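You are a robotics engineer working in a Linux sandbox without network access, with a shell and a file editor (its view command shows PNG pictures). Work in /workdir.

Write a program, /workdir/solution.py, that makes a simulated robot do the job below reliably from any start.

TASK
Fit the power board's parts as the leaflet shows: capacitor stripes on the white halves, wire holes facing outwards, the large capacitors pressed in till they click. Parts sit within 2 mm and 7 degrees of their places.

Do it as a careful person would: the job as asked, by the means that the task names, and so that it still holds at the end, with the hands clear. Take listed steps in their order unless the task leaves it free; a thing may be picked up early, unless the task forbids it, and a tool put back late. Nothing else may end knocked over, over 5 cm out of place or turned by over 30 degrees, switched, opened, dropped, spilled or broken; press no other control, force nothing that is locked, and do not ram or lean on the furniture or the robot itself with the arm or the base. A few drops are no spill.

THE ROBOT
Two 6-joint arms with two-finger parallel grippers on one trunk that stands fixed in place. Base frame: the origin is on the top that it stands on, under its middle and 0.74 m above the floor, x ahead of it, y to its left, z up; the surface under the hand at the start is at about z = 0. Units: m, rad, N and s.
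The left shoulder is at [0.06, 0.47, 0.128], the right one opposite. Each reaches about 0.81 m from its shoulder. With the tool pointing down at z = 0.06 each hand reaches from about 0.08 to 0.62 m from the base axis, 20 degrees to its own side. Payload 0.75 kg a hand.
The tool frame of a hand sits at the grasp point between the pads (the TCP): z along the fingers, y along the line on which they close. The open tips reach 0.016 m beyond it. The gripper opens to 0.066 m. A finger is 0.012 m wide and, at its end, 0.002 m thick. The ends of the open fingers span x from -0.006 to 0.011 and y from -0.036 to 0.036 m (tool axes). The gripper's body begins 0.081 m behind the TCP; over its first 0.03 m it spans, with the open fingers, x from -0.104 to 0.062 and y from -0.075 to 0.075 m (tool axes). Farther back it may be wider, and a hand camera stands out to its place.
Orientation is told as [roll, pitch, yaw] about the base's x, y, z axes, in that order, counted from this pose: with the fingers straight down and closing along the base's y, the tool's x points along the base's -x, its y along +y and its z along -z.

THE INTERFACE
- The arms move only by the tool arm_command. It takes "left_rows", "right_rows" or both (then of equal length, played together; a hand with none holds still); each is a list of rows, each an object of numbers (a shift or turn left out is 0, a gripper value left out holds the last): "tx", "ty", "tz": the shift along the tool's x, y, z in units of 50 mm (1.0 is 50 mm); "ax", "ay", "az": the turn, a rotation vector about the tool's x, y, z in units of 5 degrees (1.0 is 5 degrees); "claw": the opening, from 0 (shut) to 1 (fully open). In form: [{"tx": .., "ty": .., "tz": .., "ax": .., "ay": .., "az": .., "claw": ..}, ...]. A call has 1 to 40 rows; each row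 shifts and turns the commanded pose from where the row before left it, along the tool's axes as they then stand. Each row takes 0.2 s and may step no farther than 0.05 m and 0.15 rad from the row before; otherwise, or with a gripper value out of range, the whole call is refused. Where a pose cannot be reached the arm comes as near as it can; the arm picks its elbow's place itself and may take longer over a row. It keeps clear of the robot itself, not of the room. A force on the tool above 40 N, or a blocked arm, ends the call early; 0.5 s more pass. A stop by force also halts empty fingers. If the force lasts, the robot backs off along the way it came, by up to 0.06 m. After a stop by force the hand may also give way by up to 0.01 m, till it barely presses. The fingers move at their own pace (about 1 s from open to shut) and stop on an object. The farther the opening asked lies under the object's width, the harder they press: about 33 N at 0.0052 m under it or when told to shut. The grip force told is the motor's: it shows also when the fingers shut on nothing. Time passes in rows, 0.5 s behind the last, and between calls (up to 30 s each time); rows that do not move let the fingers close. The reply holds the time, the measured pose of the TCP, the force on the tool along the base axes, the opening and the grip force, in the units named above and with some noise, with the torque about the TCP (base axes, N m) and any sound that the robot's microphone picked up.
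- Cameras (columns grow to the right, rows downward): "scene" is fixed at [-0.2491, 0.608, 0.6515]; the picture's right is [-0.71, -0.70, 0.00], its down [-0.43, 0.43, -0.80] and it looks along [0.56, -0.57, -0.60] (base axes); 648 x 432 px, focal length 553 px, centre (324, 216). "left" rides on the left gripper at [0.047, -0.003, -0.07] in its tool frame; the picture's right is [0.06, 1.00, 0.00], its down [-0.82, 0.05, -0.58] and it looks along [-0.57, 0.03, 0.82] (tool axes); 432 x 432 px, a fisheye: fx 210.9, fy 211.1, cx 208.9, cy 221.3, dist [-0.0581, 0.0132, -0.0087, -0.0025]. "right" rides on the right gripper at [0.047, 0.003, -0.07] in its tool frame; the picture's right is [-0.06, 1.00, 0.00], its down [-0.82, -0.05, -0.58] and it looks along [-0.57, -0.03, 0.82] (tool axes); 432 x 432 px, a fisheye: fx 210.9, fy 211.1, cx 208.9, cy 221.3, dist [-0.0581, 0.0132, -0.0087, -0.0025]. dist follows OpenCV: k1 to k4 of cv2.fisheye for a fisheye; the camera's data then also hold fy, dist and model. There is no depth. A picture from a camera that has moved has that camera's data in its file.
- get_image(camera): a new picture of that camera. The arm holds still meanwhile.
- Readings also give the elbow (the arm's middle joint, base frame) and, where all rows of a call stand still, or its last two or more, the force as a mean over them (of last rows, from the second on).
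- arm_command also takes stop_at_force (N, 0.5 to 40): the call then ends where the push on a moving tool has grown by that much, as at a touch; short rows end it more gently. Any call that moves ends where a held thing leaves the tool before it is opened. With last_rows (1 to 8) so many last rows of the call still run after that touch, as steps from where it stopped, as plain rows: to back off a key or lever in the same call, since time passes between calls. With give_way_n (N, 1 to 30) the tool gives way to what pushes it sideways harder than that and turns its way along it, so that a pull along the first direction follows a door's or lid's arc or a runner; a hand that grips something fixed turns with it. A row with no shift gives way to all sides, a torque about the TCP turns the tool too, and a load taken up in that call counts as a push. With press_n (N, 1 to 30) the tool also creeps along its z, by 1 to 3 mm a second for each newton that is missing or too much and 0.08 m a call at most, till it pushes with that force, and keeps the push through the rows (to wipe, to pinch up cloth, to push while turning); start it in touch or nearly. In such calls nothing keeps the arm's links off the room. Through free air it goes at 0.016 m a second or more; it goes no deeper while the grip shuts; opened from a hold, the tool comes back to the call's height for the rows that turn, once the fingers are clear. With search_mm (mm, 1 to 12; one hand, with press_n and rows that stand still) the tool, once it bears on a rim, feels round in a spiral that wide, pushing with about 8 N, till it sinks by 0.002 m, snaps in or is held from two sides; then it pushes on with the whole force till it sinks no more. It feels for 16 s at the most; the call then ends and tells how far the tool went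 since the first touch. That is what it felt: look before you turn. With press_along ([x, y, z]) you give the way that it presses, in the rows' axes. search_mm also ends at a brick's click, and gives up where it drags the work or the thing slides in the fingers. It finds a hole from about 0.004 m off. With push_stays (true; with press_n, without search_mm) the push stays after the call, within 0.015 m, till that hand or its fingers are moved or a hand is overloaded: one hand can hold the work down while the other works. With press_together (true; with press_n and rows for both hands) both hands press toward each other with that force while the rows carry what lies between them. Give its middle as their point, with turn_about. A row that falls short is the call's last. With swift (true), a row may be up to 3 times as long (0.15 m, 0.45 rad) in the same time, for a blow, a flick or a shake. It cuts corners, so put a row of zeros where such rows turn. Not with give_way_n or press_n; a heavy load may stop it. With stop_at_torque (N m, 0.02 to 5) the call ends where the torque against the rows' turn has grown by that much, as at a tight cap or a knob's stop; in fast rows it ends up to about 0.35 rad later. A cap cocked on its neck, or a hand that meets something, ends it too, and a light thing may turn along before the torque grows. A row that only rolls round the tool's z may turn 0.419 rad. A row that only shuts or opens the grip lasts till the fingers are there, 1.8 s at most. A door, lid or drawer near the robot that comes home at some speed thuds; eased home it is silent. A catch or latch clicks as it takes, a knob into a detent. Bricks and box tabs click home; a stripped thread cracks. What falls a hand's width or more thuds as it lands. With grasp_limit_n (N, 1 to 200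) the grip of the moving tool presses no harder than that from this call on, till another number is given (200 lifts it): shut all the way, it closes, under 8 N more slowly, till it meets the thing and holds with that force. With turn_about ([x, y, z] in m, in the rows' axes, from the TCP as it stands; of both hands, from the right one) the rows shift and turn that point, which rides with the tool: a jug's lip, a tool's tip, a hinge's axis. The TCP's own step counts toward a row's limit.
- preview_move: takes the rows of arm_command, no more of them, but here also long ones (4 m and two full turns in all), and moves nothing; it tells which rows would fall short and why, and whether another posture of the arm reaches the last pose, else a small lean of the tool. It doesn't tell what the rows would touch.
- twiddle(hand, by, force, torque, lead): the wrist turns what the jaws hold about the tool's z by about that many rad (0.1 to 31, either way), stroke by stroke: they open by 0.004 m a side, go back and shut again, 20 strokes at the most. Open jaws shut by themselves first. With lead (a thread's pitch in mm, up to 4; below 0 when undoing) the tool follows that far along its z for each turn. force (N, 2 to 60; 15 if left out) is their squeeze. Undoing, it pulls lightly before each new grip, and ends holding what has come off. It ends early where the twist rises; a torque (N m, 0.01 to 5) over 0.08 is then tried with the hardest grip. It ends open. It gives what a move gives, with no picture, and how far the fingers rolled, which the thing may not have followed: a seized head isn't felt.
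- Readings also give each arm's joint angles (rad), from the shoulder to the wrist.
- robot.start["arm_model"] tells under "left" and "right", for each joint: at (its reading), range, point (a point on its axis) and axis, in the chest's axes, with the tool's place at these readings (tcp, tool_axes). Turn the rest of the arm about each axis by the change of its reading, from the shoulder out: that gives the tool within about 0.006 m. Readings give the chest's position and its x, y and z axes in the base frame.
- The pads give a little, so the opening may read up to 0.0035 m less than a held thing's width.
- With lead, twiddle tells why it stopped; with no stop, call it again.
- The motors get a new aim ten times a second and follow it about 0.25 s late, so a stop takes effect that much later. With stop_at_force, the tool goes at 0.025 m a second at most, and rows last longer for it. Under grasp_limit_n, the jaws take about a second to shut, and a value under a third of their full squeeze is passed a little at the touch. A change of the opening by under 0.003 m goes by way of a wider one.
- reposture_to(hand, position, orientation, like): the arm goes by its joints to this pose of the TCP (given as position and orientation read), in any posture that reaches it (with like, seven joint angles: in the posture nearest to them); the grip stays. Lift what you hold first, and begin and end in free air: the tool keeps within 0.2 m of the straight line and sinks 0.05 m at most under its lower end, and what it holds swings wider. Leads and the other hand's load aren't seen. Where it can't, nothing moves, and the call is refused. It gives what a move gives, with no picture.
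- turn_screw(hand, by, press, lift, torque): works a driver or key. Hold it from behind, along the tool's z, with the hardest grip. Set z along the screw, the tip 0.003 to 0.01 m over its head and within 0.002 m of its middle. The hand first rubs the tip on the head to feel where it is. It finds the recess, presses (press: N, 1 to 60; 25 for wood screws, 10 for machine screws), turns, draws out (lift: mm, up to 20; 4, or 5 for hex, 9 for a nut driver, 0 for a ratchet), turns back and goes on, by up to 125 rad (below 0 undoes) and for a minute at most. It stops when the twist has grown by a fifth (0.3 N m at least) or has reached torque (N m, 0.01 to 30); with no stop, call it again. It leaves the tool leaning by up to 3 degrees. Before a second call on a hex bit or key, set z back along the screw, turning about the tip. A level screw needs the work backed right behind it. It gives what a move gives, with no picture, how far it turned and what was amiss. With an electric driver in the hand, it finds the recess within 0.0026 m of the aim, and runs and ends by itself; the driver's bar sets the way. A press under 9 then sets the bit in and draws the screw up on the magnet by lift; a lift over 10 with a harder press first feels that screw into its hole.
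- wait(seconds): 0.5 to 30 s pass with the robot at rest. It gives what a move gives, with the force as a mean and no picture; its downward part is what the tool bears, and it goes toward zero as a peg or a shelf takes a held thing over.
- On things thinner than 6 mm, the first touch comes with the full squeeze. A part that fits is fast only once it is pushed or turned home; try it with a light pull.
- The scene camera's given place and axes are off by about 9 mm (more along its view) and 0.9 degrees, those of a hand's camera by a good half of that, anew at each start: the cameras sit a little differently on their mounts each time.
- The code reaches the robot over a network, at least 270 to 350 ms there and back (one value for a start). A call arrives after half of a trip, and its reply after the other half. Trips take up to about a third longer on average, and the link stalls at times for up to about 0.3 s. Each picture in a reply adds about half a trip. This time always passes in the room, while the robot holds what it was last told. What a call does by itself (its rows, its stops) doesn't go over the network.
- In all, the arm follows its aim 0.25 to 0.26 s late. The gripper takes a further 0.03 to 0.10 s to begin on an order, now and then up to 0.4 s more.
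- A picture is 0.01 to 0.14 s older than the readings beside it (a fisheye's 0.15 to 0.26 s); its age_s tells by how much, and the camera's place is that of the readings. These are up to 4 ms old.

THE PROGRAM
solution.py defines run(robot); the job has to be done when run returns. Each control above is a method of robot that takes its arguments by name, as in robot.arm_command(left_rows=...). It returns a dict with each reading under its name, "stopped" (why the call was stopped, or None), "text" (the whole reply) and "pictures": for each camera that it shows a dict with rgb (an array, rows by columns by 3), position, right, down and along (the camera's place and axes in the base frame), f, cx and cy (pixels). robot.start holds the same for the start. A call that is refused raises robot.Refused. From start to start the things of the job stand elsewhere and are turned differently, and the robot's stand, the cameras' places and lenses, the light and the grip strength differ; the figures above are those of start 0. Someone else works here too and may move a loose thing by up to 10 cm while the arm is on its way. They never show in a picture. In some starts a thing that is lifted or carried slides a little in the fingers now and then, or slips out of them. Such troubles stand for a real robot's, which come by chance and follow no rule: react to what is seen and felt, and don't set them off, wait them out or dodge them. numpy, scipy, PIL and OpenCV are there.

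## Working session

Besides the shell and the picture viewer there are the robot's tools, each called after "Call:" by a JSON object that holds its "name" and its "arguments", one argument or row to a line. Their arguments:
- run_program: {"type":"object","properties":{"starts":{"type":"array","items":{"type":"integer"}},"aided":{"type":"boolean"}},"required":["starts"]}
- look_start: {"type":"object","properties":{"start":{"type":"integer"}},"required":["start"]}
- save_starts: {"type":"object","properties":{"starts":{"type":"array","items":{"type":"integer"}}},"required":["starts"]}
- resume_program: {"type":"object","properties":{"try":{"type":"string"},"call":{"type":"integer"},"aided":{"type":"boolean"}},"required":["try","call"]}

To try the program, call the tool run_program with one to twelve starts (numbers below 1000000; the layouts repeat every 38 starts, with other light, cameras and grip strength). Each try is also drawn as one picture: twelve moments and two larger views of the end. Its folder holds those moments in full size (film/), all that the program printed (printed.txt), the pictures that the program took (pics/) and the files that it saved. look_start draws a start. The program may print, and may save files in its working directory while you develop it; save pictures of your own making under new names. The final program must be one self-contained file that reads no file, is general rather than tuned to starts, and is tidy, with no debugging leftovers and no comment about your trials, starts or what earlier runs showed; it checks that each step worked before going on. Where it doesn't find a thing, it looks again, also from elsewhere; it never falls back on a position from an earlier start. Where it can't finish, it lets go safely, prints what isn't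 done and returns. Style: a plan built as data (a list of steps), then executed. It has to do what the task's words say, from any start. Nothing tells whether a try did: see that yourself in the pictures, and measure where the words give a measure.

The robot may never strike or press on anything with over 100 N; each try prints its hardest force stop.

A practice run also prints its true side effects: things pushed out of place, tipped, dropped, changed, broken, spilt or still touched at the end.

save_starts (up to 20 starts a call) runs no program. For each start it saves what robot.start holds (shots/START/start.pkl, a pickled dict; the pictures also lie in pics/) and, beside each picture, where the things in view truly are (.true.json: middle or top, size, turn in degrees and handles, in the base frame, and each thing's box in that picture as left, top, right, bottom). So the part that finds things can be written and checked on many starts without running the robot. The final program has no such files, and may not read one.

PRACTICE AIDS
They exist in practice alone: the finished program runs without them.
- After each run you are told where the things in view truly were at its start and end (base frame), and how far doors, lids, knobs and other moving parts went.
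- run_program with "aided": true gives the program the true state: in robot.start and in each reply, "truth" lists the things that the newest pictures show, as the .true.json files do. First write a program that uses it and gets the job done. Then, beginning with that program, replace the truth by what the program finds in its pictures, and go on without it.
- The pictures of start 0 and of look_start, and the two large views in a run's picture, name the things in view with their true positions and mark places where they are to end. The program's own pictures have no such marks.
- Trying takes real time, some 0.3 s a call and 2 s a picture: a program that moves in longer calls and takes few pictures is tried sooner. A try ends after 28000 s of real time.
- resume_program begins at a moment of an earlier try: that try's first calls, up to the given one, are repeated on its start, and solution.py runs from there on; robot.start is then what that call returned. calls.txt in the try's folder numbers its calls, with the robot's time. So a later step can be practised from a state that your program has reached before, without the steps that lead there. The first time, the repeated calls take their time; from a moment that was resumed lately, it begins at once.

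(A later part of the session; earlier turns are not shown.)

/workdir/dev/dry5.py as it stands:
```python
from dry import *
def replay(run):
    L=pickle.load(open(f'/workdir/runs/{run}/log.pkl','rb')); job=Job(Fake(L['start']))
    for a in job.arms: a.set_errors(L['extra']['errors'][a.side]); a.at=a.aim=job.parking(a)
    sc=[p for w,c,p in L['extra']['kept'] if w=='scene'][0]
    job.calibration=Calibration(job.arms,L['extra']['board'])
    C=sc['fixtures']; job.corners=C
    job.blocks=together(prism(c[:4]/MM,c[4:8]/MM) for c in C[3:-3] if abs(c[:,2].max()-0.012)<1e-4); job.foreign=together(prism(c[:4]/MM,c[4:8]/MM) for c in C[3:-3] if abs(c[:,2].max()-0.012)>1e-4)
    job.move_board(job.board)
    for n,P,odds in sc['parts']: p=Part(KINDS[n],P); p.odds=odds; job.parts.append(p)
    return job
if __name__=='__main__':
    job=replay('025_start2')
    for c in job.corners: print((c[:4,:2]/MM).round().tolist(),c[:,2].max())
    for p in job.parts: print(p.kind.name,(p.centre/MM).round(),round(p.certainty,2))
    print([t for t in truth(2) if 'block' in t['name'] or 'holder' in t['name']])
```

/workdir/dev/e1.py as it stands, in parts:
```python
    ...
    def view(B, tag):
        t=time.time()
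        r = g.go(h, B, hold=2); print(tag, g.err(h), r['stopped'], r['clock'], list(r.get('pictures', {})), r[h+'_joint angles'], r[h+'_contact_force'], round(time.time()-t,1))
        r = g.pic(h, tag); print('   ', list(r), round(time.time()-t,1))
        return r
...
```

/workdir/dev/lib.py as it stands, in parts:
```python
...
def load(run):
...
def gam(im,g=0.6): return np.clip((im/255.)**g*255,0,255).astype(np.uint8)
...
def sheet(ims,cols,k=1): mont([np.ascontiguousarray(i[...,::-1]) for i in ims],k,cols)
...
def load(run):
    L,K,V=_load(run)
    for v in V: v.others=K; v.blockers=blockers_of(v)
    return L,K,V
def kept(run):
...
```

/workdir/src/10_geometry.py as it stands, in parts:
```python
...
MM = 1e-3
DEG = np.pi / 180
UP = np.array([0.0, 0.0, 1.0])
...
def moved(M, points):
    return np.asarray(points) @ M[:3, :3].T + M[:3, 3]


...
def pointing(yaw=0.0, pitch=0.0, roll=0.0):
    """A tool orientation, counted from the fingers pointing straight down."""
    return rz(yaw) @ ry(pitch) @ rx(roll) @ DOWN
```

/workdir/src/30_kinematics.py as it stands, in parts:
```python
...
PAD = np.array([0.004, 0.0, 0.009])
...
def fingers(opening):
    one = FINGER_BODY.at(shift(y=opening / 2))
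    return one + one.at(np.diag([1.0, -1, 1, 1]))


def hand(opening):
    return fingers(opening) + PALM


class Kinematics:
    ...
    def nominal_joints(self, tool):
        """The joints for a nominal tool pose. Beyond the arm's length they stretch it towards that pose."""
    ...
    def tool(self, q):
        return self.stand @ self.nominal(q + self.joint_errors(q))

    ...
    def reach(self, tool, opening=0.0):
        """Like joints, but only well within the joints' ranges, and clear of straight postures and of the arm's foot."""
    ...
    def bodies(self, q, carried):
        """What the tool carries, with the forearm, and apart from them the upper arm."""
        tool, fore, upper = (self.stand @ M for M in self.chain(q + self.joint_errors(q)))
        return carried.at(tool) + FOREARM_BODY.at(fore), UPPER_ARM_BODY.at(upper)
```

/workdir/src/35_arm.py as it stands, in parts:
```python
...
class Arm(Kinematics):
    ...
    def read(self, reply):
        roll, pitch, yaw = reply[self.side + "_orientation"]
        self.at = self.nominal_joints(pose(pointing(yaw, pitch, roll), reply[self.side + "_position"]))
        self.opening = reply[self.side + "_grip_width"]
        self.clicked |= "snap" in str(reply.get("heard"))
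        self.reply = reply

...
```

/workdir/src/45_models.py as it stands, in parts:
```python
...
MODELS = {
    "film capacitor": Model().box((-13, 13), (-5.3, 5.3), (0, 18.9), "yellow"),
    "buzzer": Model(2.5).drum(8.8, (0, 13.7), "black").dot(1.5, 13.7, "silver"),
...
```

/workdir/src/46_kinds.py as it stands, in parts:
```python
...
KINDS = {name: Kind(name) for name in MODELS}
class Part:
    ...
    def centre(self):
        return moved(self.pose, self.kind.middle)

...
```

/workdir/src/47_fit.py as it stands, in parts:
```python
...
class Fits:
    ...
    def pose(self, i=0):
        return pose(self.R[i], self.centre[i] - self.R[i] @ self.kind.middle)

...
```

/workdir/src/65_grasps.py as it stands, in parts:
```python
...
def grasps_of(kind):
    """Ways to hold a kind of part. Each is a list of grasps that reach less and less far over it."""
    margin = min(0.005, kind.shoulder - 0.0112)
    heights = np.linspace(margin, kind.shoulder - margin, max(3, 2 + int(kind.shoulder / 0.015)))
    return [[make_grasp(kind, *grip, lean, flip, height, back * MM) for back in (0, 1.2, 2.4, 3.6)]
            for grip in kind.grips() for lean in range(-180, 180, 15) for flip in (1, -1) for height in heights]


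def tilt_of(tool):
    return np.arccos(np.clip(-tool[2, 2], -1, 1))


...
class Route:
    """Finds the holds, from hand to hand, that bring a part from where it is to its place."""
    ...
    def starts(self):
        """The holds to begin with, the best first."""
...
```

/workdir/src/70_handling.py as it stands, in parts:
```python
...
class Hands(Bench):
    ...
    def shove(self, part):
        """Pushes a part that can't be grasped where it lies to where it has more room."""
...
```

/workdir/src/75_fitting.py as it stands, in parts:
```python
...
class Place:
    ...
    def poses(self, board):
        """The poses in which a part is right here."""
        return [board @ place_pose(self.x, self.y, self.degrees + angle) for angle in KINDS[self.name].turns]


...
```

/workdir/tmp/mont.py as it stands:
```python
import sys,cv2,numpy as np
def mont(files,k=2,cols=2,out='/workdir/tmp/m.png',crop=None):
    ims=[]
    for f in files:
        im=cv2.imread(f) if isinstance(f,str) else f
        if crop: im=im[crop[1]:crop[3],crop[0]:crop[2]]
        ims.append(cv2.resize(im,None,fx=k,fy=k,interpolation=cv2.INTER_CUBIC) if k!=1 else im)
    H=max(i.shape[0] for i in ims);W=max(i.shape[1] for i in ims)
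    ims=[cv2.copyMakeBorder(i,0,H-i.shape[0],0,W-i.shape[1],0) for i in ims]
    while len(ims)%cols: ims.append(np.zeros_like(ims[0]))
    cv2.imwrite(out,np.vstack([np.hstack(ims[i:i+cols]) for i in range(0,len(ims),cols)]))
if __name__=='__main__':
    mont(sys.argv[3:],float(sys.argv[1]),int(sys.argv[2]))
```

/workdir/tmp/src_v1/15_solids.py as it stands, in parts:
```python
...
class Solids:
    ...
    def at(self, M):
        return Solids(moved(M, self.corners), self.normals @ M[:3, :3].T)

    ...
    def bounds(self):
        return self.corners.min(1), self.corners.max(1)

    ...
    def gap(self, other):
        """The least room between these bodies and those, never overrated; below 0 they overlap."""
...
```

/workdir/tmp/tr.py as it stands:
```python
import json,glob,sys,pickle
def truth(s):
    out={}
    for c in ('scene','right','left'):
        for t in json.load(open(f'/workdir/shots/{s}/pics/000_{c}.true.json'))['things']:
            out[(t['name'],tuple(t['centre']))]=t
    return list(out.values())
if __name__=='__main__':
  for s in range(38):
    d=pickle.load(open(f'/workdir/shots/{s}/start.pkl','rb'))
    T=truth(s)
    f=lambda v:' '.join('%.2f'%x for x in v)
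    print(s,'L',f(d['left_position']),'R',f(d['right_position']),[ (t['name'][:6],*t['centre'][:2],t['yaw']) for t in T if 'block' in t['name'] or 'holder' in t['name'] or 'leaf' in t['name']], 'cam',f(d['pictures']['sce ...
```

View /workdir/tmp/b.png

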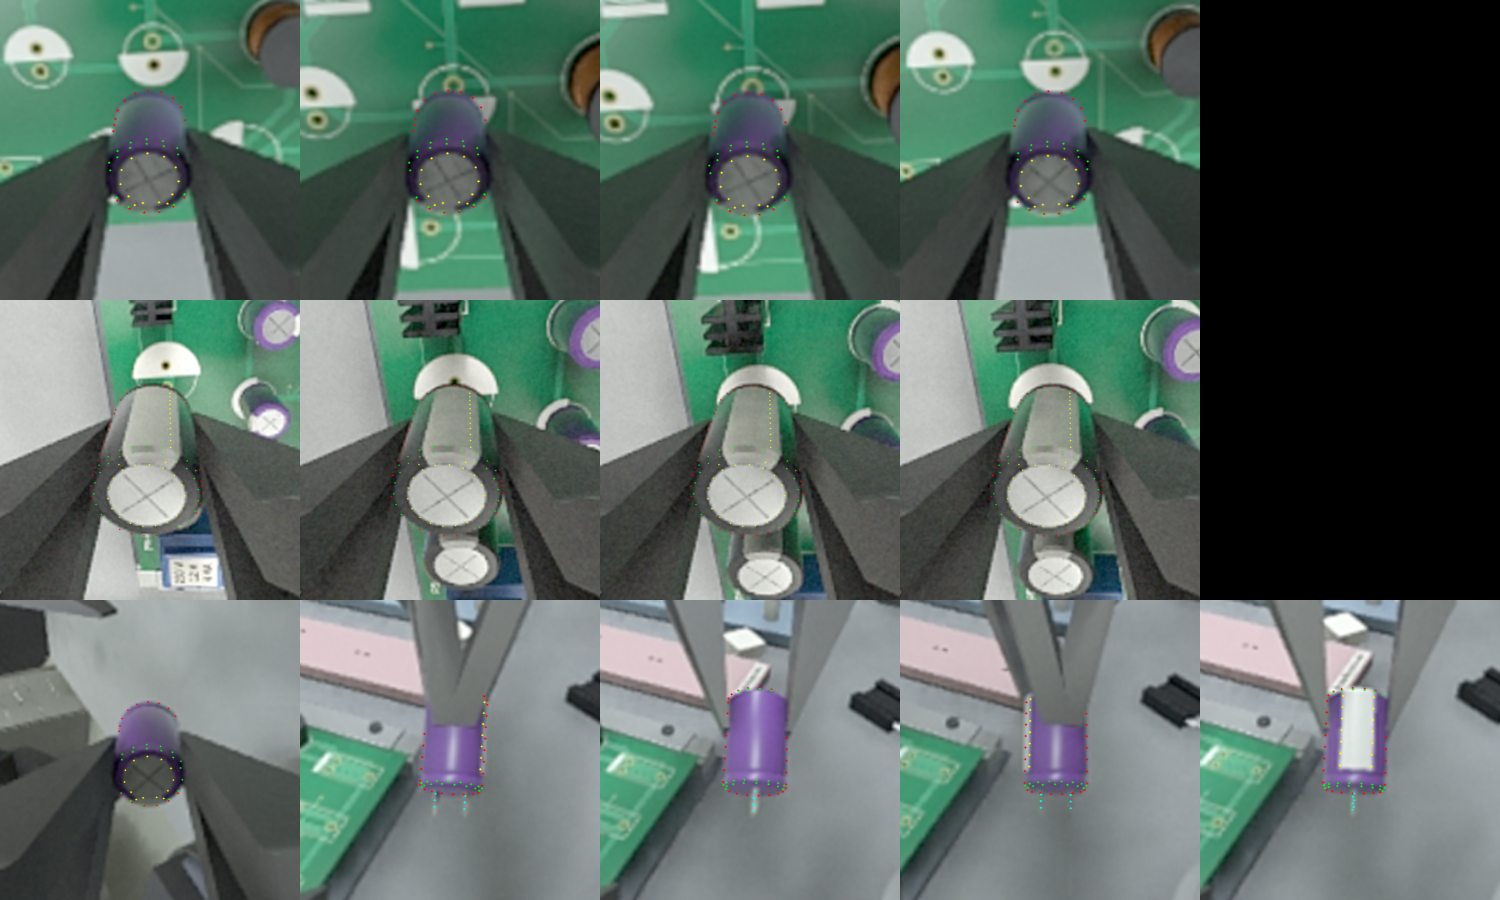

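```bash
cd /workdir/dev; cat > h3.py <<'E'
from lib import *
run,side,t0,t1=sys.argv[1],sys.argv[2],float(sys.argv[3]),float(sys.argv[4])
L,K,V=load(run); held=[(c,p) for w,c,p in L['extra']['kept'] if w=='held']; by={v.call:v for v in V}
c,p=min(held,key=lambda h:abs(by[h[1]['glimpses'][0][0]].read['clock']-t0)); kind=KINDS[p['kind']]; P=pose(p['R'][0],p['centre'][0]-p['R'][0]@kind.middle)
for v in V:
    if t0-5<=v.read['clock']<=t1:
        ro,pi,ya=v.read[side+'_orientation']; q=K[side].nominal_joints(pose(pointing(ya,pi,ro),v.read[side+'_position'])); M=K[side].tool(q)@P
        mid=moved(M,UP*(kind.size[2]-0.006)/2); t=min([t for t in v.truth if t['name']==p['kind']],key=lambda t:np.linalg.norm(np.array(t['centre'])-mid),default=None)
        if t: print(v.read['clock'],v.name,'q',q.round(2),'tilt %.0f true %s'%(np.arccos(M[2,2])/DEG,t['tilt']),'yaw %.0f true %s'%(np.arctan2(M[1,0],M[0,0])/DEG,t['yaw']),((t['centre']-mid)/MM).round(),'w',v.read[side+'_grip_width'])
E
python h3.py 025_start12 right 1577 1770; python h3.py 025_start5 right 2815 2870; python k2.py 025_start12 right 1588 1622
```

```text
1576.8 right q [1.23 0.03 2.16 1.81 0.64 2.35] tilt 70 true 71 yaw -158 true -157.0 [ 4. -0.  0.] w 0.0144
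1576.8 left q [1.23 0.03 2.16 1.81 0.64 2.35] tilt 70 true 71 yaw -158 true -157.0 [ 4. -0.  0.] w 0.0144
1582.0 left q [1.23 0.03 2.16 1.81 0.65 0.79] tilt 72 true 72 yaw -35 true -39.0 [ 5.  1. -0.] w 0.0144
1586.5 left q [ 1.23  0.03  2.16  1.81  0.65 -0.78] tilt 71 true 70 yaw 25 true 24.0 [5. 0. 0.] w 0.0144
1591.0 left q [ 1.23  0.03  2.16  1.8   0.64 -2.35] tilt 69 true 69 yaw 140 true 138.0 [5. 0. 0.] w 0.0144
1608.0 right q [ 1.26  0.58  1.13 -0.04  1.4   1.27] tilt 0 true 1 yaw -0 true -20.0 [5. 1. 0.] w 0.0144
1642.3 right q [ 1.26  0.6   1.21 -0.03  1.3   1.27] tilt 0 true 1 yaw 0 true -20.0 [5. 1. 1.] w 0.0144
1665.6 right q [ 1.26  0.61  1.2  -0.03  1.31  1.27] tilt 0 true 0 yaw -0 true -20.0 [5. 1. 3.] w 0.0144
1690.4 right q [ 1.26  0.61  1.21 -0.03  1.3   1.27] tilt 0 true 0 yaw -0 true -20.0 [5. 0. 1.] w 0.0144
1723.5 left q [ 0.45 -0.41  2.07 -0.01  1.47  0.45] tilt 2 true 2 yaw 0 true -1.0 [5. 1. 3.] w 0.0144
1747.7 right q [1.27 0.1  2.12 1.49 0.51 2.8 ] tilt 57 true 57 yaw -160 true -161.0 [ 5. -0.  1.] w 0.0144
1747.7 left q [1.27 0.1  2.12 1.49 0.51 2.8 ] tilt 57 true 57 yaw -160 true -161.0 [ 5. -0.  1.] w 0.0144
1752.8 left q [1.27 0.1  2.12 1.51 0.51 1.21] tilt 59 true 59 yaw -65 true -68.0 [ 5. -1.  0.] w 0.0144
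1757.2 left q [ 1.27  0.1   2.12  1.5   0.51 -0.35] tilt 57 true 57 yaw 22 true 22.0 [ 5. -1.  1.] w 0.0144
1761.7 left q [ 1.27  0.1   2.12  1.5   0.51 -1.91] tilt 56 true 55 yaw 113 true 111.0 [ 5. -0.  1.] w 0.0144
1769.2 right q [ 1.26  0.58  1.15 -0.04  1.38  1.26] tilt 1 true 0 yaw 1 true -1.0 [5. 1. 2.] w 0.0144
2814.6 right q [1.28 0.11 2.28 2.48 0.53 2.37] tilt 71 true 70 yaw -7 true -8.0 [ 3. -1.  0.] w 0.0235
2814.6 left q [1.28 0.11 2.28 2.48 0.53 2.37] tilt 71 true 70 yaw -7 true -8.0 [ 3. -1.  0.] w 0.0235
2819.8 left q [1.28 0.11 2.28 2.48 0.53 0.8 ] tilt 70 true 71 yaw 39 true 37.0 [ 2. -1.  0.] w 0.0235
2824.4 left q [ 1.28  0.11  2.28  2.49  0.53 -0.77] tilt 71 true 71 yaw 172 true 168.0 [ 1. -1. -0.] w 0.0232
2828.9 left q [ 1.28  0.11  2.28  2.49  0.53 -2.35] tilt 71 true 70 yaw -142 true -152.0 [ 2. -1. -1.] w 0.0232
2837.2 right q [ 1.04  0.54  1.24 -0.07  1.37 -0.57] tilt 1 true 0 yaw -90 true -100.0 [ 2. -2.  0.] w 0.0232
2864.6 right q [ 1.05  0.58  1.28 -0.06  1.29 -0.58] tilt 0 true 0 yaw -89 true -100.0 [ 2. -3.  1.] w 0.0232
1591.0 624 arm 15 [100.8   1.1 184.5] dq [ -4 -16 -10   7   4  -8] F [-1  1 -2] M [-0.04  0.02 -0.15] w14.4 
    pic left 625
1608.0 627 arm 31 [223.6  14.4 101.8] dq [  1  -4 -17  -2   1  -1] F [-2 -8 -2] M [0.18 0.   0.  ] w14.4 
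    pic right 628
1610.7 629 arm 5 [221.6  13.9  65.5] dq [ 0 -3 -8  0 -1 -1] F [1 2 2] M [-0.15 -0.02 -0.01] w14.4 
1612.0 630 arm 2 [221.6  15.1  64.4] dq [ 0 -4 -9 -2 -2 -1] F [ 1 -1  1] M [-0.16 -0.01  0.01] w14.4 
1613.3 631 arm 2 [221.5  15.1  64.1] dq [  0  -4 -10  -2  -1   7] F [-1  0  1] M [-0.17 -0.05  0.01] w14.4 
1614.6 632 arm 2 [221.4  15.1  63.9] dq [-1 -6 -8 -1 -4  6] F [ 0 -2  1] M [-0.15  0.   -0.01] w14.4 
1615.9 633 arm 2 [221.5  15.6  63.4] dq [ 0 -6 -9 -2  0  1] F [1 2 2] M [-0.17 -0.02  0.01] w14.4 
1617.2 634 arm 2 [221.   15.6  62.9] dq [ -1  -6 -12  -4   4  -2] F [1 2 2] M [-0.11  0.14  0.02] w14.4 
1618.5 635 arm 2 [221.   15.1  62.7] dq [ -1  -5 -13 -10   2  -2] F [0 1 2] M [-0.08  0.11 -0.05] w14.4 
1619.8 636 arm 2 [222.2  14.9  60. ] dq [ -1   6 -12  -3   4  -4] F [-1 -6  5] M [ 0.14  0.03 -0.02] w14.4 
1621.2 637 arm 3 [222.1  14.9  60. ] dq [-3  1 -1 -3  2  0] F [ 1  4 10] M [-0.13  0.06 -0.02] w14.4 
```

```bash
cd /workdir; for s in 1 2 3 4 5 7 8 10 12 13; do awk -v s=$s '/ slide /{ if ($3+0>1.1 || $3=="inf") {printf "%s: %s %s %s %s %s |", s, $1,$2,$3,$4,$5; want=1} } /==/{n=$5" "$6} want && / held /{ $1=""; print n, $0; want=0}' runs/025_start$s/trace.txt; done | cut -c1-220; echo; awk '$1>=2040' runs/025_start13/trace.txt | grep -A22 -m1 "fit the large" | grep -v "bear\|board q" | cut -c1-150;  grep -A30 "fit the large capacitor at (26" runs/025_start4/trace.txt | grep -v "bear\|board q" | cut -c1-150 | head -22
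```

```text
2: 606 slide 8.0 share 0.27 |buzzer at  STOPPED right stopped in row 1 (right hand): the held thing left the tool; the commanded pose is now the measured one
2: 690 slide 1.5 share 0.53 |buzzer at  held 0.63 981 rival 979 [ -2. 0. 164.] [-2. -0.3 5.7] sway [1.3 2.4 0.6]
2: 1620 slide 1.3 share 0.46 |power relay  held 0.64 1229 [ 0. -1. -0.] [0. 0.2 1.6] sway [-0.5 0.5 0.8]
2: 1781 slide 1.5 share 0.36 |power relay  held 0.55 1072 [-0. -2. 0.] [-6.1 -0.1 9. ] sway [-0.6 -1.4 0.2]
2: 2547 slide 1.5 share 0.51 |large capacitor  held 0.66 2675 [0. 0. 2.] [-0.2 -0.1 2.6] sway [1. 0.2 0.4]
3: 1521 slide 1.8 share 0.23 |power relay  held 0.65 1325 [ 1. 1. -0.] [0.3 0.3 3.6] sway [-0.2 -0.4 0.6]
3: 1746 slide 1.2 share 0.58 |heat sink  STOPPED left stopped in row 11 (left hand): the held thing left the tool; the commanded pose is now the measured one
3: 2037 slide 1.5 share 0.38 |large capacitor  held 0.65 2594 rival 2347 [ 0. 7. -1.] [-4.3 -0.1 2.6] sway [-0.4 -0.8 0.3]
3: 2079 slide 1.3 share 0.43 |large capacitor  held 0.64 2464 rival 2252 [ 0. -0. 1.] [0.3 0.1 1.4] sway [-0.5 -1. 0.1]
4: 1882 slide 2.2 share 0.73 |large capacitor  held 0.74 2814 rival 2659 [ 0. -1. 0.] [ 2.6 0.2 -0.4] sway [-0.2 -0.2 0.3]
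5: 1184 slide 1.5 share 0.62 |choke at  held 0.64 1475 rival 1464 [ 4. 1. -179.] [ 1.9 -0.1 0.7] sway [-0.1 0.8 0.1]
5: 1537 slide 2.5 share 0.50 |small capacitor  held 0.66 1623 [-0. 2. 2.] [1.8 0. 2.8] sway [-0.2 1.2 0.6]
7: 1632 slide 2.5 share 0.31 |power relay  held 0.58 1154 [-1. -2. 0.] [0.7 0.1 2.5] sway [0.7 0.3 0.4]
7: 1762 slide 1.2 share 0.28 |power relay  held 0.59 1195 [-0. 0. -0.] [-0.2 -0.1 2.9] sway [0.7 0.4 0.5]
7: 1809 slide 3.2 share 0.28 |power relay  held 0.61 1242 [-0. -0. 0.] [1.3 0. 4. ] sway [0.6 0.4 0.6]
7: 2024 slide 1.3 share 0.56 |heat sink  held 0.56 2578 [0. 1. 1.] [-0.3 0.4 0.7] sway [-0.4 0.9 0.4]
7: 2146 slide 1.3 share 0.68 |large capacitor  held 0.67 2663 rival 2397 [ 0. -0. 12.] [-0. 0.3 0.7] sway [ 0.7 -1.5 0.4]
7: 2288 slide 1.3 share 0.59 |large capacitor  held 0.68 2664 rival 2354 [0. 0. 3.] [-0.3 0.3 0.6] sway [ 0.6 -1.2 0.4]
8: 530 slide 1.8 share 0.61 |buzzer at  held 0.62 1015 rival 1014 [ 2. 0. 173.] [-3.1 -0.1 4.4] sway [0.2 0.7 0.7]
8: 815 slide 1.2 share 0.63 |screw terminal  held 0.63 1479 rival 1403 [-2. -1. -1.] [-0.3 -0. 2.8] sway [-0.1 1.5 0.8]
8: 1216 slide 1.8 share 0.49 |small capacitor  held 0.63 1436 rival 1295 [ -1. 1. -26.] [-1.6 -0.1 4. ] sway [-0.1 0.9 0.7]
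8: 1768 slide 1.5 share 0.57 |heat sink  held 0.58 2391 rival 2147 [1. 0. 0.] [ 0.5 -0.2 0. ] sway [0.1 1.2 0.5]
8: 1870 slide 1.3 share 0.51 |heat sink  held 0.59 2416 rival 2144 [ 1. -0. -0.] [-0.4 -0.3 -1.8] sway [0.1 1.7 0.7]
8: 2013 slide 1.3 share 0.67 |large capacitor  held 0.66 2640 [-0. 0. -4.] [-1.4 -0.1 0.8] sway [ 0.1 -0.4 0.5]
8: 2143 slide 1.3 share 0.54 |large capacitor  held 0.67 2807 [-0. -0. 10.] [-1.8 -0.2 1.8] sway [ 0.4 -0.6 0.3]
10: 785 slide 1.5 share 0.63 |buzzer at  held 0.58 813 rival 812 [ 3. -1. 23.] [ 0.3 0.4 -2.7] sway [ 0.4 -0.6 -0.1]
10: 1144 slide 1.5 share 0.61 |screw terminal  held 0.62 1430 rival 1330 [ 1. -3. 0.] [-1.6 0.4 4.8] sway [ 0. -0. -0.2]
10: 1754 slide 2.0 share 0.35 |power relay  held 0.57 1113 rival 821 [-0. -1. -0.] [-0.3 0. 3.9] sway [ 0.2 -0.5 1.3]
10: 1799 slide 1.5 share 0.46 |power relay  held 0.67 1290 [ 0. -0. 1.] [-1.6 -0.1 -0.3] sway [-0.6 0.8 0.9]
12: 815 slide 1.2 share 0.59 |buzzer at  held 0.67 882 rival 882 [ 3. 0. 162.] [0.1 0.1 2.4] sway [0.2 0.5 1.8]
12: 1293 slide 1.2 share 0.49 |screw terminal  held 0.62 1427 rival 1337 [-1. -0. 0.] [-2.3 0.1 1.6] sway [0.7 1.7 0.6]
12: 1343 slide 1.2 share 0.43 |screw terminal  held 0.66 1477 rival 1378 [ 1. -1. -1.] [-2.5 -0.1 1.6] sway [0.7 1.2 1. ]
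12: 2048 slide 1.8 share 0.38 |power relay  STOPPED left stopped in row 12 (left hand): the held thing left the tool; the commanded pose is now the measured one
12: 2312 slide 1.2 share 0.50 |power relay  held 0.64 1116 [-0. 0. 0.] [-1.7 0.1 0.7] sway [0.5 0.9 1.2]
13: 1190 slide 1.2 share 0.53 |small capacitor  held 0.63 1547 [ 0. -0. 3.] [-0.2 0.1 0.3] sway [-0.9 1.8 0.7]

2091  == fit the large capacitor at (26, 40) mm of the board cpu 209
2100  examined large capacitor 0.52 -> large capacitor [452. 155.  12.] t91 foot -0.7 0.62 true [443. 152.  13.] t90
2100  route l(90,0,h5) r(0,90,h15) 4.1 cpu 0.9
2112  spot 0.72 [3. 2. 0.] [-0.5 -0.5 -0.2]
2118  closed l(90,0,h5) width 23.5/24.8
2120  route l(90,0,h5) r(0,90,h15) 3.4 cpu 0.3
2130  slide 0.2 share 0.70
2138  spot 0.51 [-2.  2.  1.] [0.2 0.1 0.5]
2144  closed r(0,90,h15) width 23.5/24.8
2148  route r(0,0,h15) 0.0 cpu 0.0
2175  held 0.63 2461 rival 2184 [1. 0. 1.] [-0.9  0.2  0.1] sway [ 1.  -0.9  0.7]
2175  route r(1,0,h15) 0.0 cpu 0.0
2175  insert tilt 1
2193   slide 0.0 share 0.52
2200   HEARD snap
2200   peck aim [0. 0.] hover [ 0.2  0.2 -0.1] [-0.8  0.3  4.3] end [-0.3 -0.2  0. ] [ 0.6  0.1 -5.2] F9
2216  seat large capacitor 2 0.52 [-0.4  0.  -0.3] [-0.6  0.2  1.6] true [ 2.1 -0.1] z+1.1 yaw -0 tilt 1
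2228  seat large capacitor 4 0.48 [-0.4 -0.1  0.1] [-0.1  0.1  1.3] true [ 2.1 -0.1] z+1.1 yaw -0 tilt 1
2228  == look over the board cpu 219
1764  == fit the large capacitor at (26, 40) mm of the board cpu 201
1771  examined large capacitor 0.44 -> large capacitor [376. 330.  33.] t0 foot 7.1 0.61 true [370. 330.  30.] t0
1771  rocking l(15,30,h20) way 7 [-46, 46] cpu 0.4
1783  spot 0.61 [-0.  0.  1.] [-0.6  0.   0.3]
1788  closed l(15,30,h20) width 23.4/24.8
1795  tip -46 False at -28 z-1.8 w -0.3 0.3 1.0 2.6 4.7 F 27 12 11 8 8 M1.28
1808  tip 46 True at 45 z-0.4 w 2.6 0.0 0.3 0.8 0.8 0.8 0.8 1.3 0.8 0.8 0.5 F 30 15 20 20 22 19 16 9 6 6 8 M0.63
1813  free True 0.69 block [(6, 0), (6, 0)] opening 23.9 23.7
1848  held 0.72 2722  [-2.  1. -1.] [ 3.6 -0.4 -8.2] sway [0.5 1.  0.3]
1848  route l(14,180,h11) r(135,90,h5) l(15,30,h25) 7.9 cpu 0.6
1858  slide 0.0 share 0.67
1864  spot 0.59 [1. 1. 1.] [ 0.3 -2.   2.1]
1870  closed r(135,90,h5) width 23.4/24.8
1872  route r(135,180,h5) l(15,120,h25) 5.3 cpu 0.5
1882  slide 2.2 share 0.73
1906  held 0.74 2814 rival 2659 [ 0. -1.  0.] [ 2.6  0.2 -0.4] sway [-0.2 -0.2  0.3]
1906  route r(136,0,h3) l(15,120,h25) 5.3 cpu 0.5
1920  slide 0.0 share 0.80
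1925  spot 0.63 [ 0. -1.  0.] [0.4 2.1 0.2]
1932  closed l(15,120,h25) width 23.4/24.8
1935  route l(15,0,h25) 0.0 cpu 0.0
1965  held 0.76 3069 rival 2824 [-0.  0.  0.] [-1.6 -0.1  0.2] sway [0.2 1.2 0.3]
```

```bash
cd /workdir/dev; cat > dry6.py <<'E'
from dry5 import *
job=replay('025_start2'); L,K,V,items=kept('025_start2')
f=[it for it in items if it[0]=='examine' and it[2]=='screw terminal'][0][3]()
p=[p for p in job.parts if p.kind.name=='screw terminal' and p.centre[0]<0.3][0]; p.pose=f.pose(); print(p.pose.round(3))
for q,pl in zip(('film capacitor','buzzer'),job.places):
    o=[p for p in job.parts if p.kind.name==q][0]; o.fitted=True; o.pose=pl.poses(job.board)[0]
r=Route(job,p); print(len(r.starts()))
for arm in job.arms:
  for gs in grasps_of(p.kind):
    g=gs[1]; tool=r.rest@g.pose
    if tilt_of(tool)<20*DEG and arm.reach(tool) is not None and g.width>0.02:
        fr=arm.bodies(arm.reach(tool),hand(g.width+0.006))[0]
        print(arm.side,round(tilt_of(tool)/DEG),(moved(g.pose,PAD)/MM).round(),'low %.1f'%(fingers(g.width+0.007).at(tool).bounds[0][:,2].min()/MM),[round(fr.gap(r.fixed[i:i+1])/MM,1) for i in range(1,len(r.fixed.corners))][:9])
try: job.travel=lambda *a,**k: None; [setattr(a,'move',lambda *a,**k:None) for a in job.arms]; c=p.centre; job.shove(p); print(p.centre-c)
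except Trouble as e: print(e)
E
python dry6.py | head -30
```

```text
[[-0.984  0.016 -0.178  0.262]
 [ 0.178  0.005 -0.984  0.125]
 [-0.015 -1.    -0.008  0.006]
 [ 0.     0.     0.     1.   ]]
4
left 15 [ 0. -1.  5.] low -0.8 [60.0, 60.0, np.float64(10.9), np.float64(10.9), 60.0, 60.0, np.float64(9.4), 60.0, 60.0]
left 15 [ 0. -1.  8.] low -0.8 [60.0, 60.0, np.float64(7.6), np.float64(7.6), 60.0, 60.0, np.float64(12.0), 60.0, 60.0]
left 15 [ 0. -1. 11.] low -0.9 [60.0, 60.0, np.float64(4.2), np.float64(4.2), 60.0, 60.0, np.float64(14.6), 60.0, 60.0]
left 15 [ 0. -1.  5.] low -1.3 [60.0, 60.0, np.float64(1.5), np.float64(1.5), 60.0, 60.0, np.float64(12.9), 60.0, 60.0]
left 15 [ 0. -1.  8.] low -1.3 [60.0, 60.0, np.float64(-1.8), np.float64(-1.8), 60.0, 60.0, np.float64(16.1), 60.0, 60.0]
left 15 [ 0. -1. 11.] low -1.4 [60.0, 60.0, np.float64(-4.8), np.float64(-5.2), 60.0, 60.0, np.float64(19.2), 60.0, 60.0]
left 1 [ 0. -1.  5.] low -0.0 [60.0, 60.0, np.float64(1.9), np.float64(1.9), 60.0, 60.0, np.float64(14.2), 60.0, 60.0]
left 1 [ 0. -1.  8.] low -0.1 [60.0, 60.0, np.float64(-1.4), np.float64(-1.4), 60.0, 60.0, np.float64(17.2), 60.0, 60.0]
left 1 [ 0. -1. 12.] low -0.1 [60.0, 60.0, np.float64(-4.8), np.float64(-4.8), 60.0, 60.0, np.float64(20.3), 60.0, 60.0]
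left 1 [ 0. -1.  5.] low -0.0 [60.0, 60.0, np.float64(-6.1), np.float64(-8.5), 60.0, 60.0, np.float64(16.3), 60.0, 60.0]
left 1 [ 0. -1.  8.] low -0.0 [60.0, 60.0, np.float64(-6.1), np.float64(-11.6), 60.0, 60.0, np.float64(19.6), 60.0, 60.0]
left 1 [ 0. -1. 12.] low -0.1 [60.0, 60.0, np.float64(-6.7), np.float64(-11.7), 60.0, 60.0, np.float64(23.0), 60.0, 60.0]
left 15 [ 0. -1.  5.] low -1.4 [60.0, 60.0, np.float64(-7.4), np.float64(-9.1), 60.0, 60.0, np.float64(17.6), 60.0, 60.0]
left 15 [ 0. -1.  9.] low -1.4 [60.0, 60.0, np.float64(-8.5), np.float64(-12.5), 60.0, 60.0, np.float64(21.0), 60.0, 60.0]
left 15 [ 0. -1. 12.] low -1.4 [60.0, 60.0, np.float64(-8.6), np.float64(-14.1), 60.0, 60.0, np.float64(24.3), 60.0, 60.0]
left 15 [ 0. -1.  5.] low -0.8 [60.0, 60.0, np.float64(-9.6), np.float64(-13.8), 60.0, 60.0, np.float64(23.5), 60.0, 60.0]
left 15 [ 0. -1.  9.] low -0.9 [60.0, 60.0, np.float64(-9.6), np.float64(-15.1), 60.0, 60.0, np.float64(26.9), 60.0, 60.0]
left 15 [ 0. -1. 12.] low -0.9 [60.0, 60.0, np.float64(-9.6), np.float64(-15.1), 60.0, 60.0, np.float64(30.2), 60.0, 60.0]
right 15 [ 0. -1.  5.] low -1.4 [60.0, 60.0, np.float64(-7.4), np.float64(-9.1), 60.0, 60.0, np.float64(17.6), 60.0, 60.0]
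right 15 [ 0. -1.  9.] low -1.4 [60.0, 60.0, np.float64(-8.5), np.float64(-12.5), 60.0, 60.0, np.float64(21.0), 60.0, 60.0]
right 15 [ 0. -1. 12.] low -1.4 [60.0, 60.0, np.float64(-8.6), np.float64(-14.1), 60.0, 60.0, np.float64(24.3), 60.0, 60.0]
right 15 [ 0. -1.  5.] low -0.8 [60.0, 60.0, np.float64(-9.6), np.float64(-13.8), 60.0, 60.0, np.float64(23.5), 60.0, 60.0]
right 15 [ 0. -1.  9.] low -0.9 [60.0, 60.0, np.float64(-9.6), np.float64(-15.1), 60.0, 60.0, np.float64(26.9), 60.0, 60.0]
right 15 [ 0. -1. 12.] low -0.9 [60.0, 60.0, np.float64(-9.6), np.float64(-15.1), 60.0, 60.0, np.float64(30.2), 60.0, 60.0]
[0.03  0.018 0.   ]
```

```bash
cd /workdir/dev; python - <<'E'
from lib import *
for s in range(38):
    T=truth(s); B=[t for t in T if 'parts block' in t['name']]
    for t in T:
        if t['name'] in KINDS and t['tilt']<25 and t['foot_top_z'][0]>0.003 and t['centre'][1]<-0.1:
            b=[(b['name'][:4],(np.array(b['centre'][:2])/MM).round().tolist(),b['size'],b['yaw']) for b in B if 'narrow' in b['name']]
            print(s,t['name'],(np.array(t['centre'])/MM).round(),'yaw',t['yaw'],'tilt',t['tilt'],t['foot_top_z'],b)
E
grep -A24 -m1 "fit the heat sink" ../runs/025_start4/trace.txt | cut -c1-170
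```

```text
1 power relay [ 259. -179.   23.] yaw 113.0 tilt 0 [0.007, 0.038] []
4 heat sink [ 274. -236.   28.] yaw 6.0 tilt 0 [0.006, 0.05] []
5 power relay [ 316. -234.   23.] yaw -127.0 tilt 1 [0.007, 0.039] []
6 buzzer [ 342. -271.   16.] yaw 4.0 tilt 0 [0.006, 0.026] []
9 power relay [ 262. -191.   23.] yaw 152.0 tilt 0 [0.007, 0.038] []
19 buzzer [ 344. -239.   17.] yaw -66.0 tilt 0 [0.007, 0.027] []
20 buzzer [ 281. -104.   16.] yaw 178.0 tilt 0 [0.006, 0.026] [('narr', [228.0, -118.0], [0.06, 0.23, 0.012], -92.0)]
30 buzzer [ 266. -243.   16.] yaw -151.0 tilt 0 [0.006, 0.026] []
34 power relay [ 126. -298.   21.] yaw -143.0 tilt 4 [0.005, 0.037] []
35 heat sink [ 405. -184.   28.] yaw -29.0 tilt 0 [0.006, 0.05] []
37 buzzer [ 307. -212.   16.] yaw -150.0 tilt 0 [0.006, 0.026] []
1267  == fit the heat sink at (72, 42) mm of the board cpu 142
1277  examined heat sink 0.42 -> heat sink [ 277. -236.   31.] t0 foot 6.2 0.48 true [ 274. -236.   28.] t0
1277  rocking r(0,90,h18) way 96 [-38, 38] cpu 0.2
1287  spot 0.51 [-0.  0. -0.] [ 0.1  0.1 -0.1]
1292  closed r(0,90,h18) width 12.5/12.6
1294  bear 22.0 [-133.   120.9   -2.6] [284.9 -17.9   6.9] F18
1300  tip -38 True at -36 z2.8 w 0.2 0.5 0.5 0.5 0.2 0.0 F 18 14 20 22 32 29 M0.93
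1304  STOPPED right stopped in row 5 (right hand): the held thing left the tool; the commanded pose is now the measured one
1310  TROUBLE the right arm was stopped: stopped in row 5 (right hand): the held thing left the tool; the commanded pose is now the measured one ['comes_free', 'move', 'f
1324  examined heat sink 0.48 -> heat sink [ 267. -248.   30.] t170 foot 8.6 0.28 true [ 260. -248.   28.] t0
1324  rocking r(0,0,h18) way 179 [-46, 46] cpu 0.2
1336  spot 0.47 [-4.  4. -6.] [-2.1 -1.7  0.7]
1344  closed r(0,0,h18) width 35.1/34.8
1346  bear 22.0 [-175.1   10.5   -8.5] [296.1 -47.   10.1] F9
1350  tip -46 False at -16 z-1.7 w 0.3 -0.3 1.8 5.5 F 9 0 14 20 M1.88
1351  bear 21.66313529385199 [165.6  -4.6   3.9] [298.5 -46.4  11.7] F35
1358  STOPPED right stopped in row 2 (right hand): the force on the tool passed its limit at 48 N (the readings are from after the stop); the commanded pose is now the me
1360  tip 46 None at 23 z6.5 w 4.7 1.6 -0.3 0.3 0.8 0.8 0.5 0.8 F 35 7 4 8 13 29 4 9 M1.73
1364  TROUBLE the right arm was stopped: stopped in row 2 (right hand): the force on the tool passed its limit at 48 N (the readings are from after the stop); the command
1374  examined heat sink 0.28 -> heat sink [ 250. -260.   31.] t0 foot 6.6 0.47 true [ 247. -260.   28.] t0
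1374  rocking r(0,90,h18) way 87 [46, -22] cpu 0.2
1384  spot 0.50 [ 0.  0. -0.] [ 0.1  0.2 -0.1]
1390  closed r(0,90,h18) width 12.7/12.6
1391  bear 22.0 [ 124.7 -129.7    1.6] [313.9 -45.7   7.4] F14
1396  STOPPED right stopped in row 1 (right hand): the force on the tool passed its limit at 40 N (the readings are from after the stop); the commanded pose is now the me
```

```bash
cd /workdir/dev; python - <<'E'
from lib import *
ims=[cv2.imread(f'/workdir/shots/{s}/pics/000_scene.png')[150:432,170:600,::-1] for s in (4,35)]
L,K,V,items=kept('025_start4')
f=[it for it in items if it[0]=='examine' and it[2]=='heat sink'][0][3]()
sheet([cv2.resize(i,(430,430)) for i in ims]+[cv2.resize(gam(f.glimpses[0].view.rgb),(430,430))],3)
E
```

```text
Traceback (most recent call last):
  File "<stdin>", line 4, in <module>
IndexError: list index out of range
```

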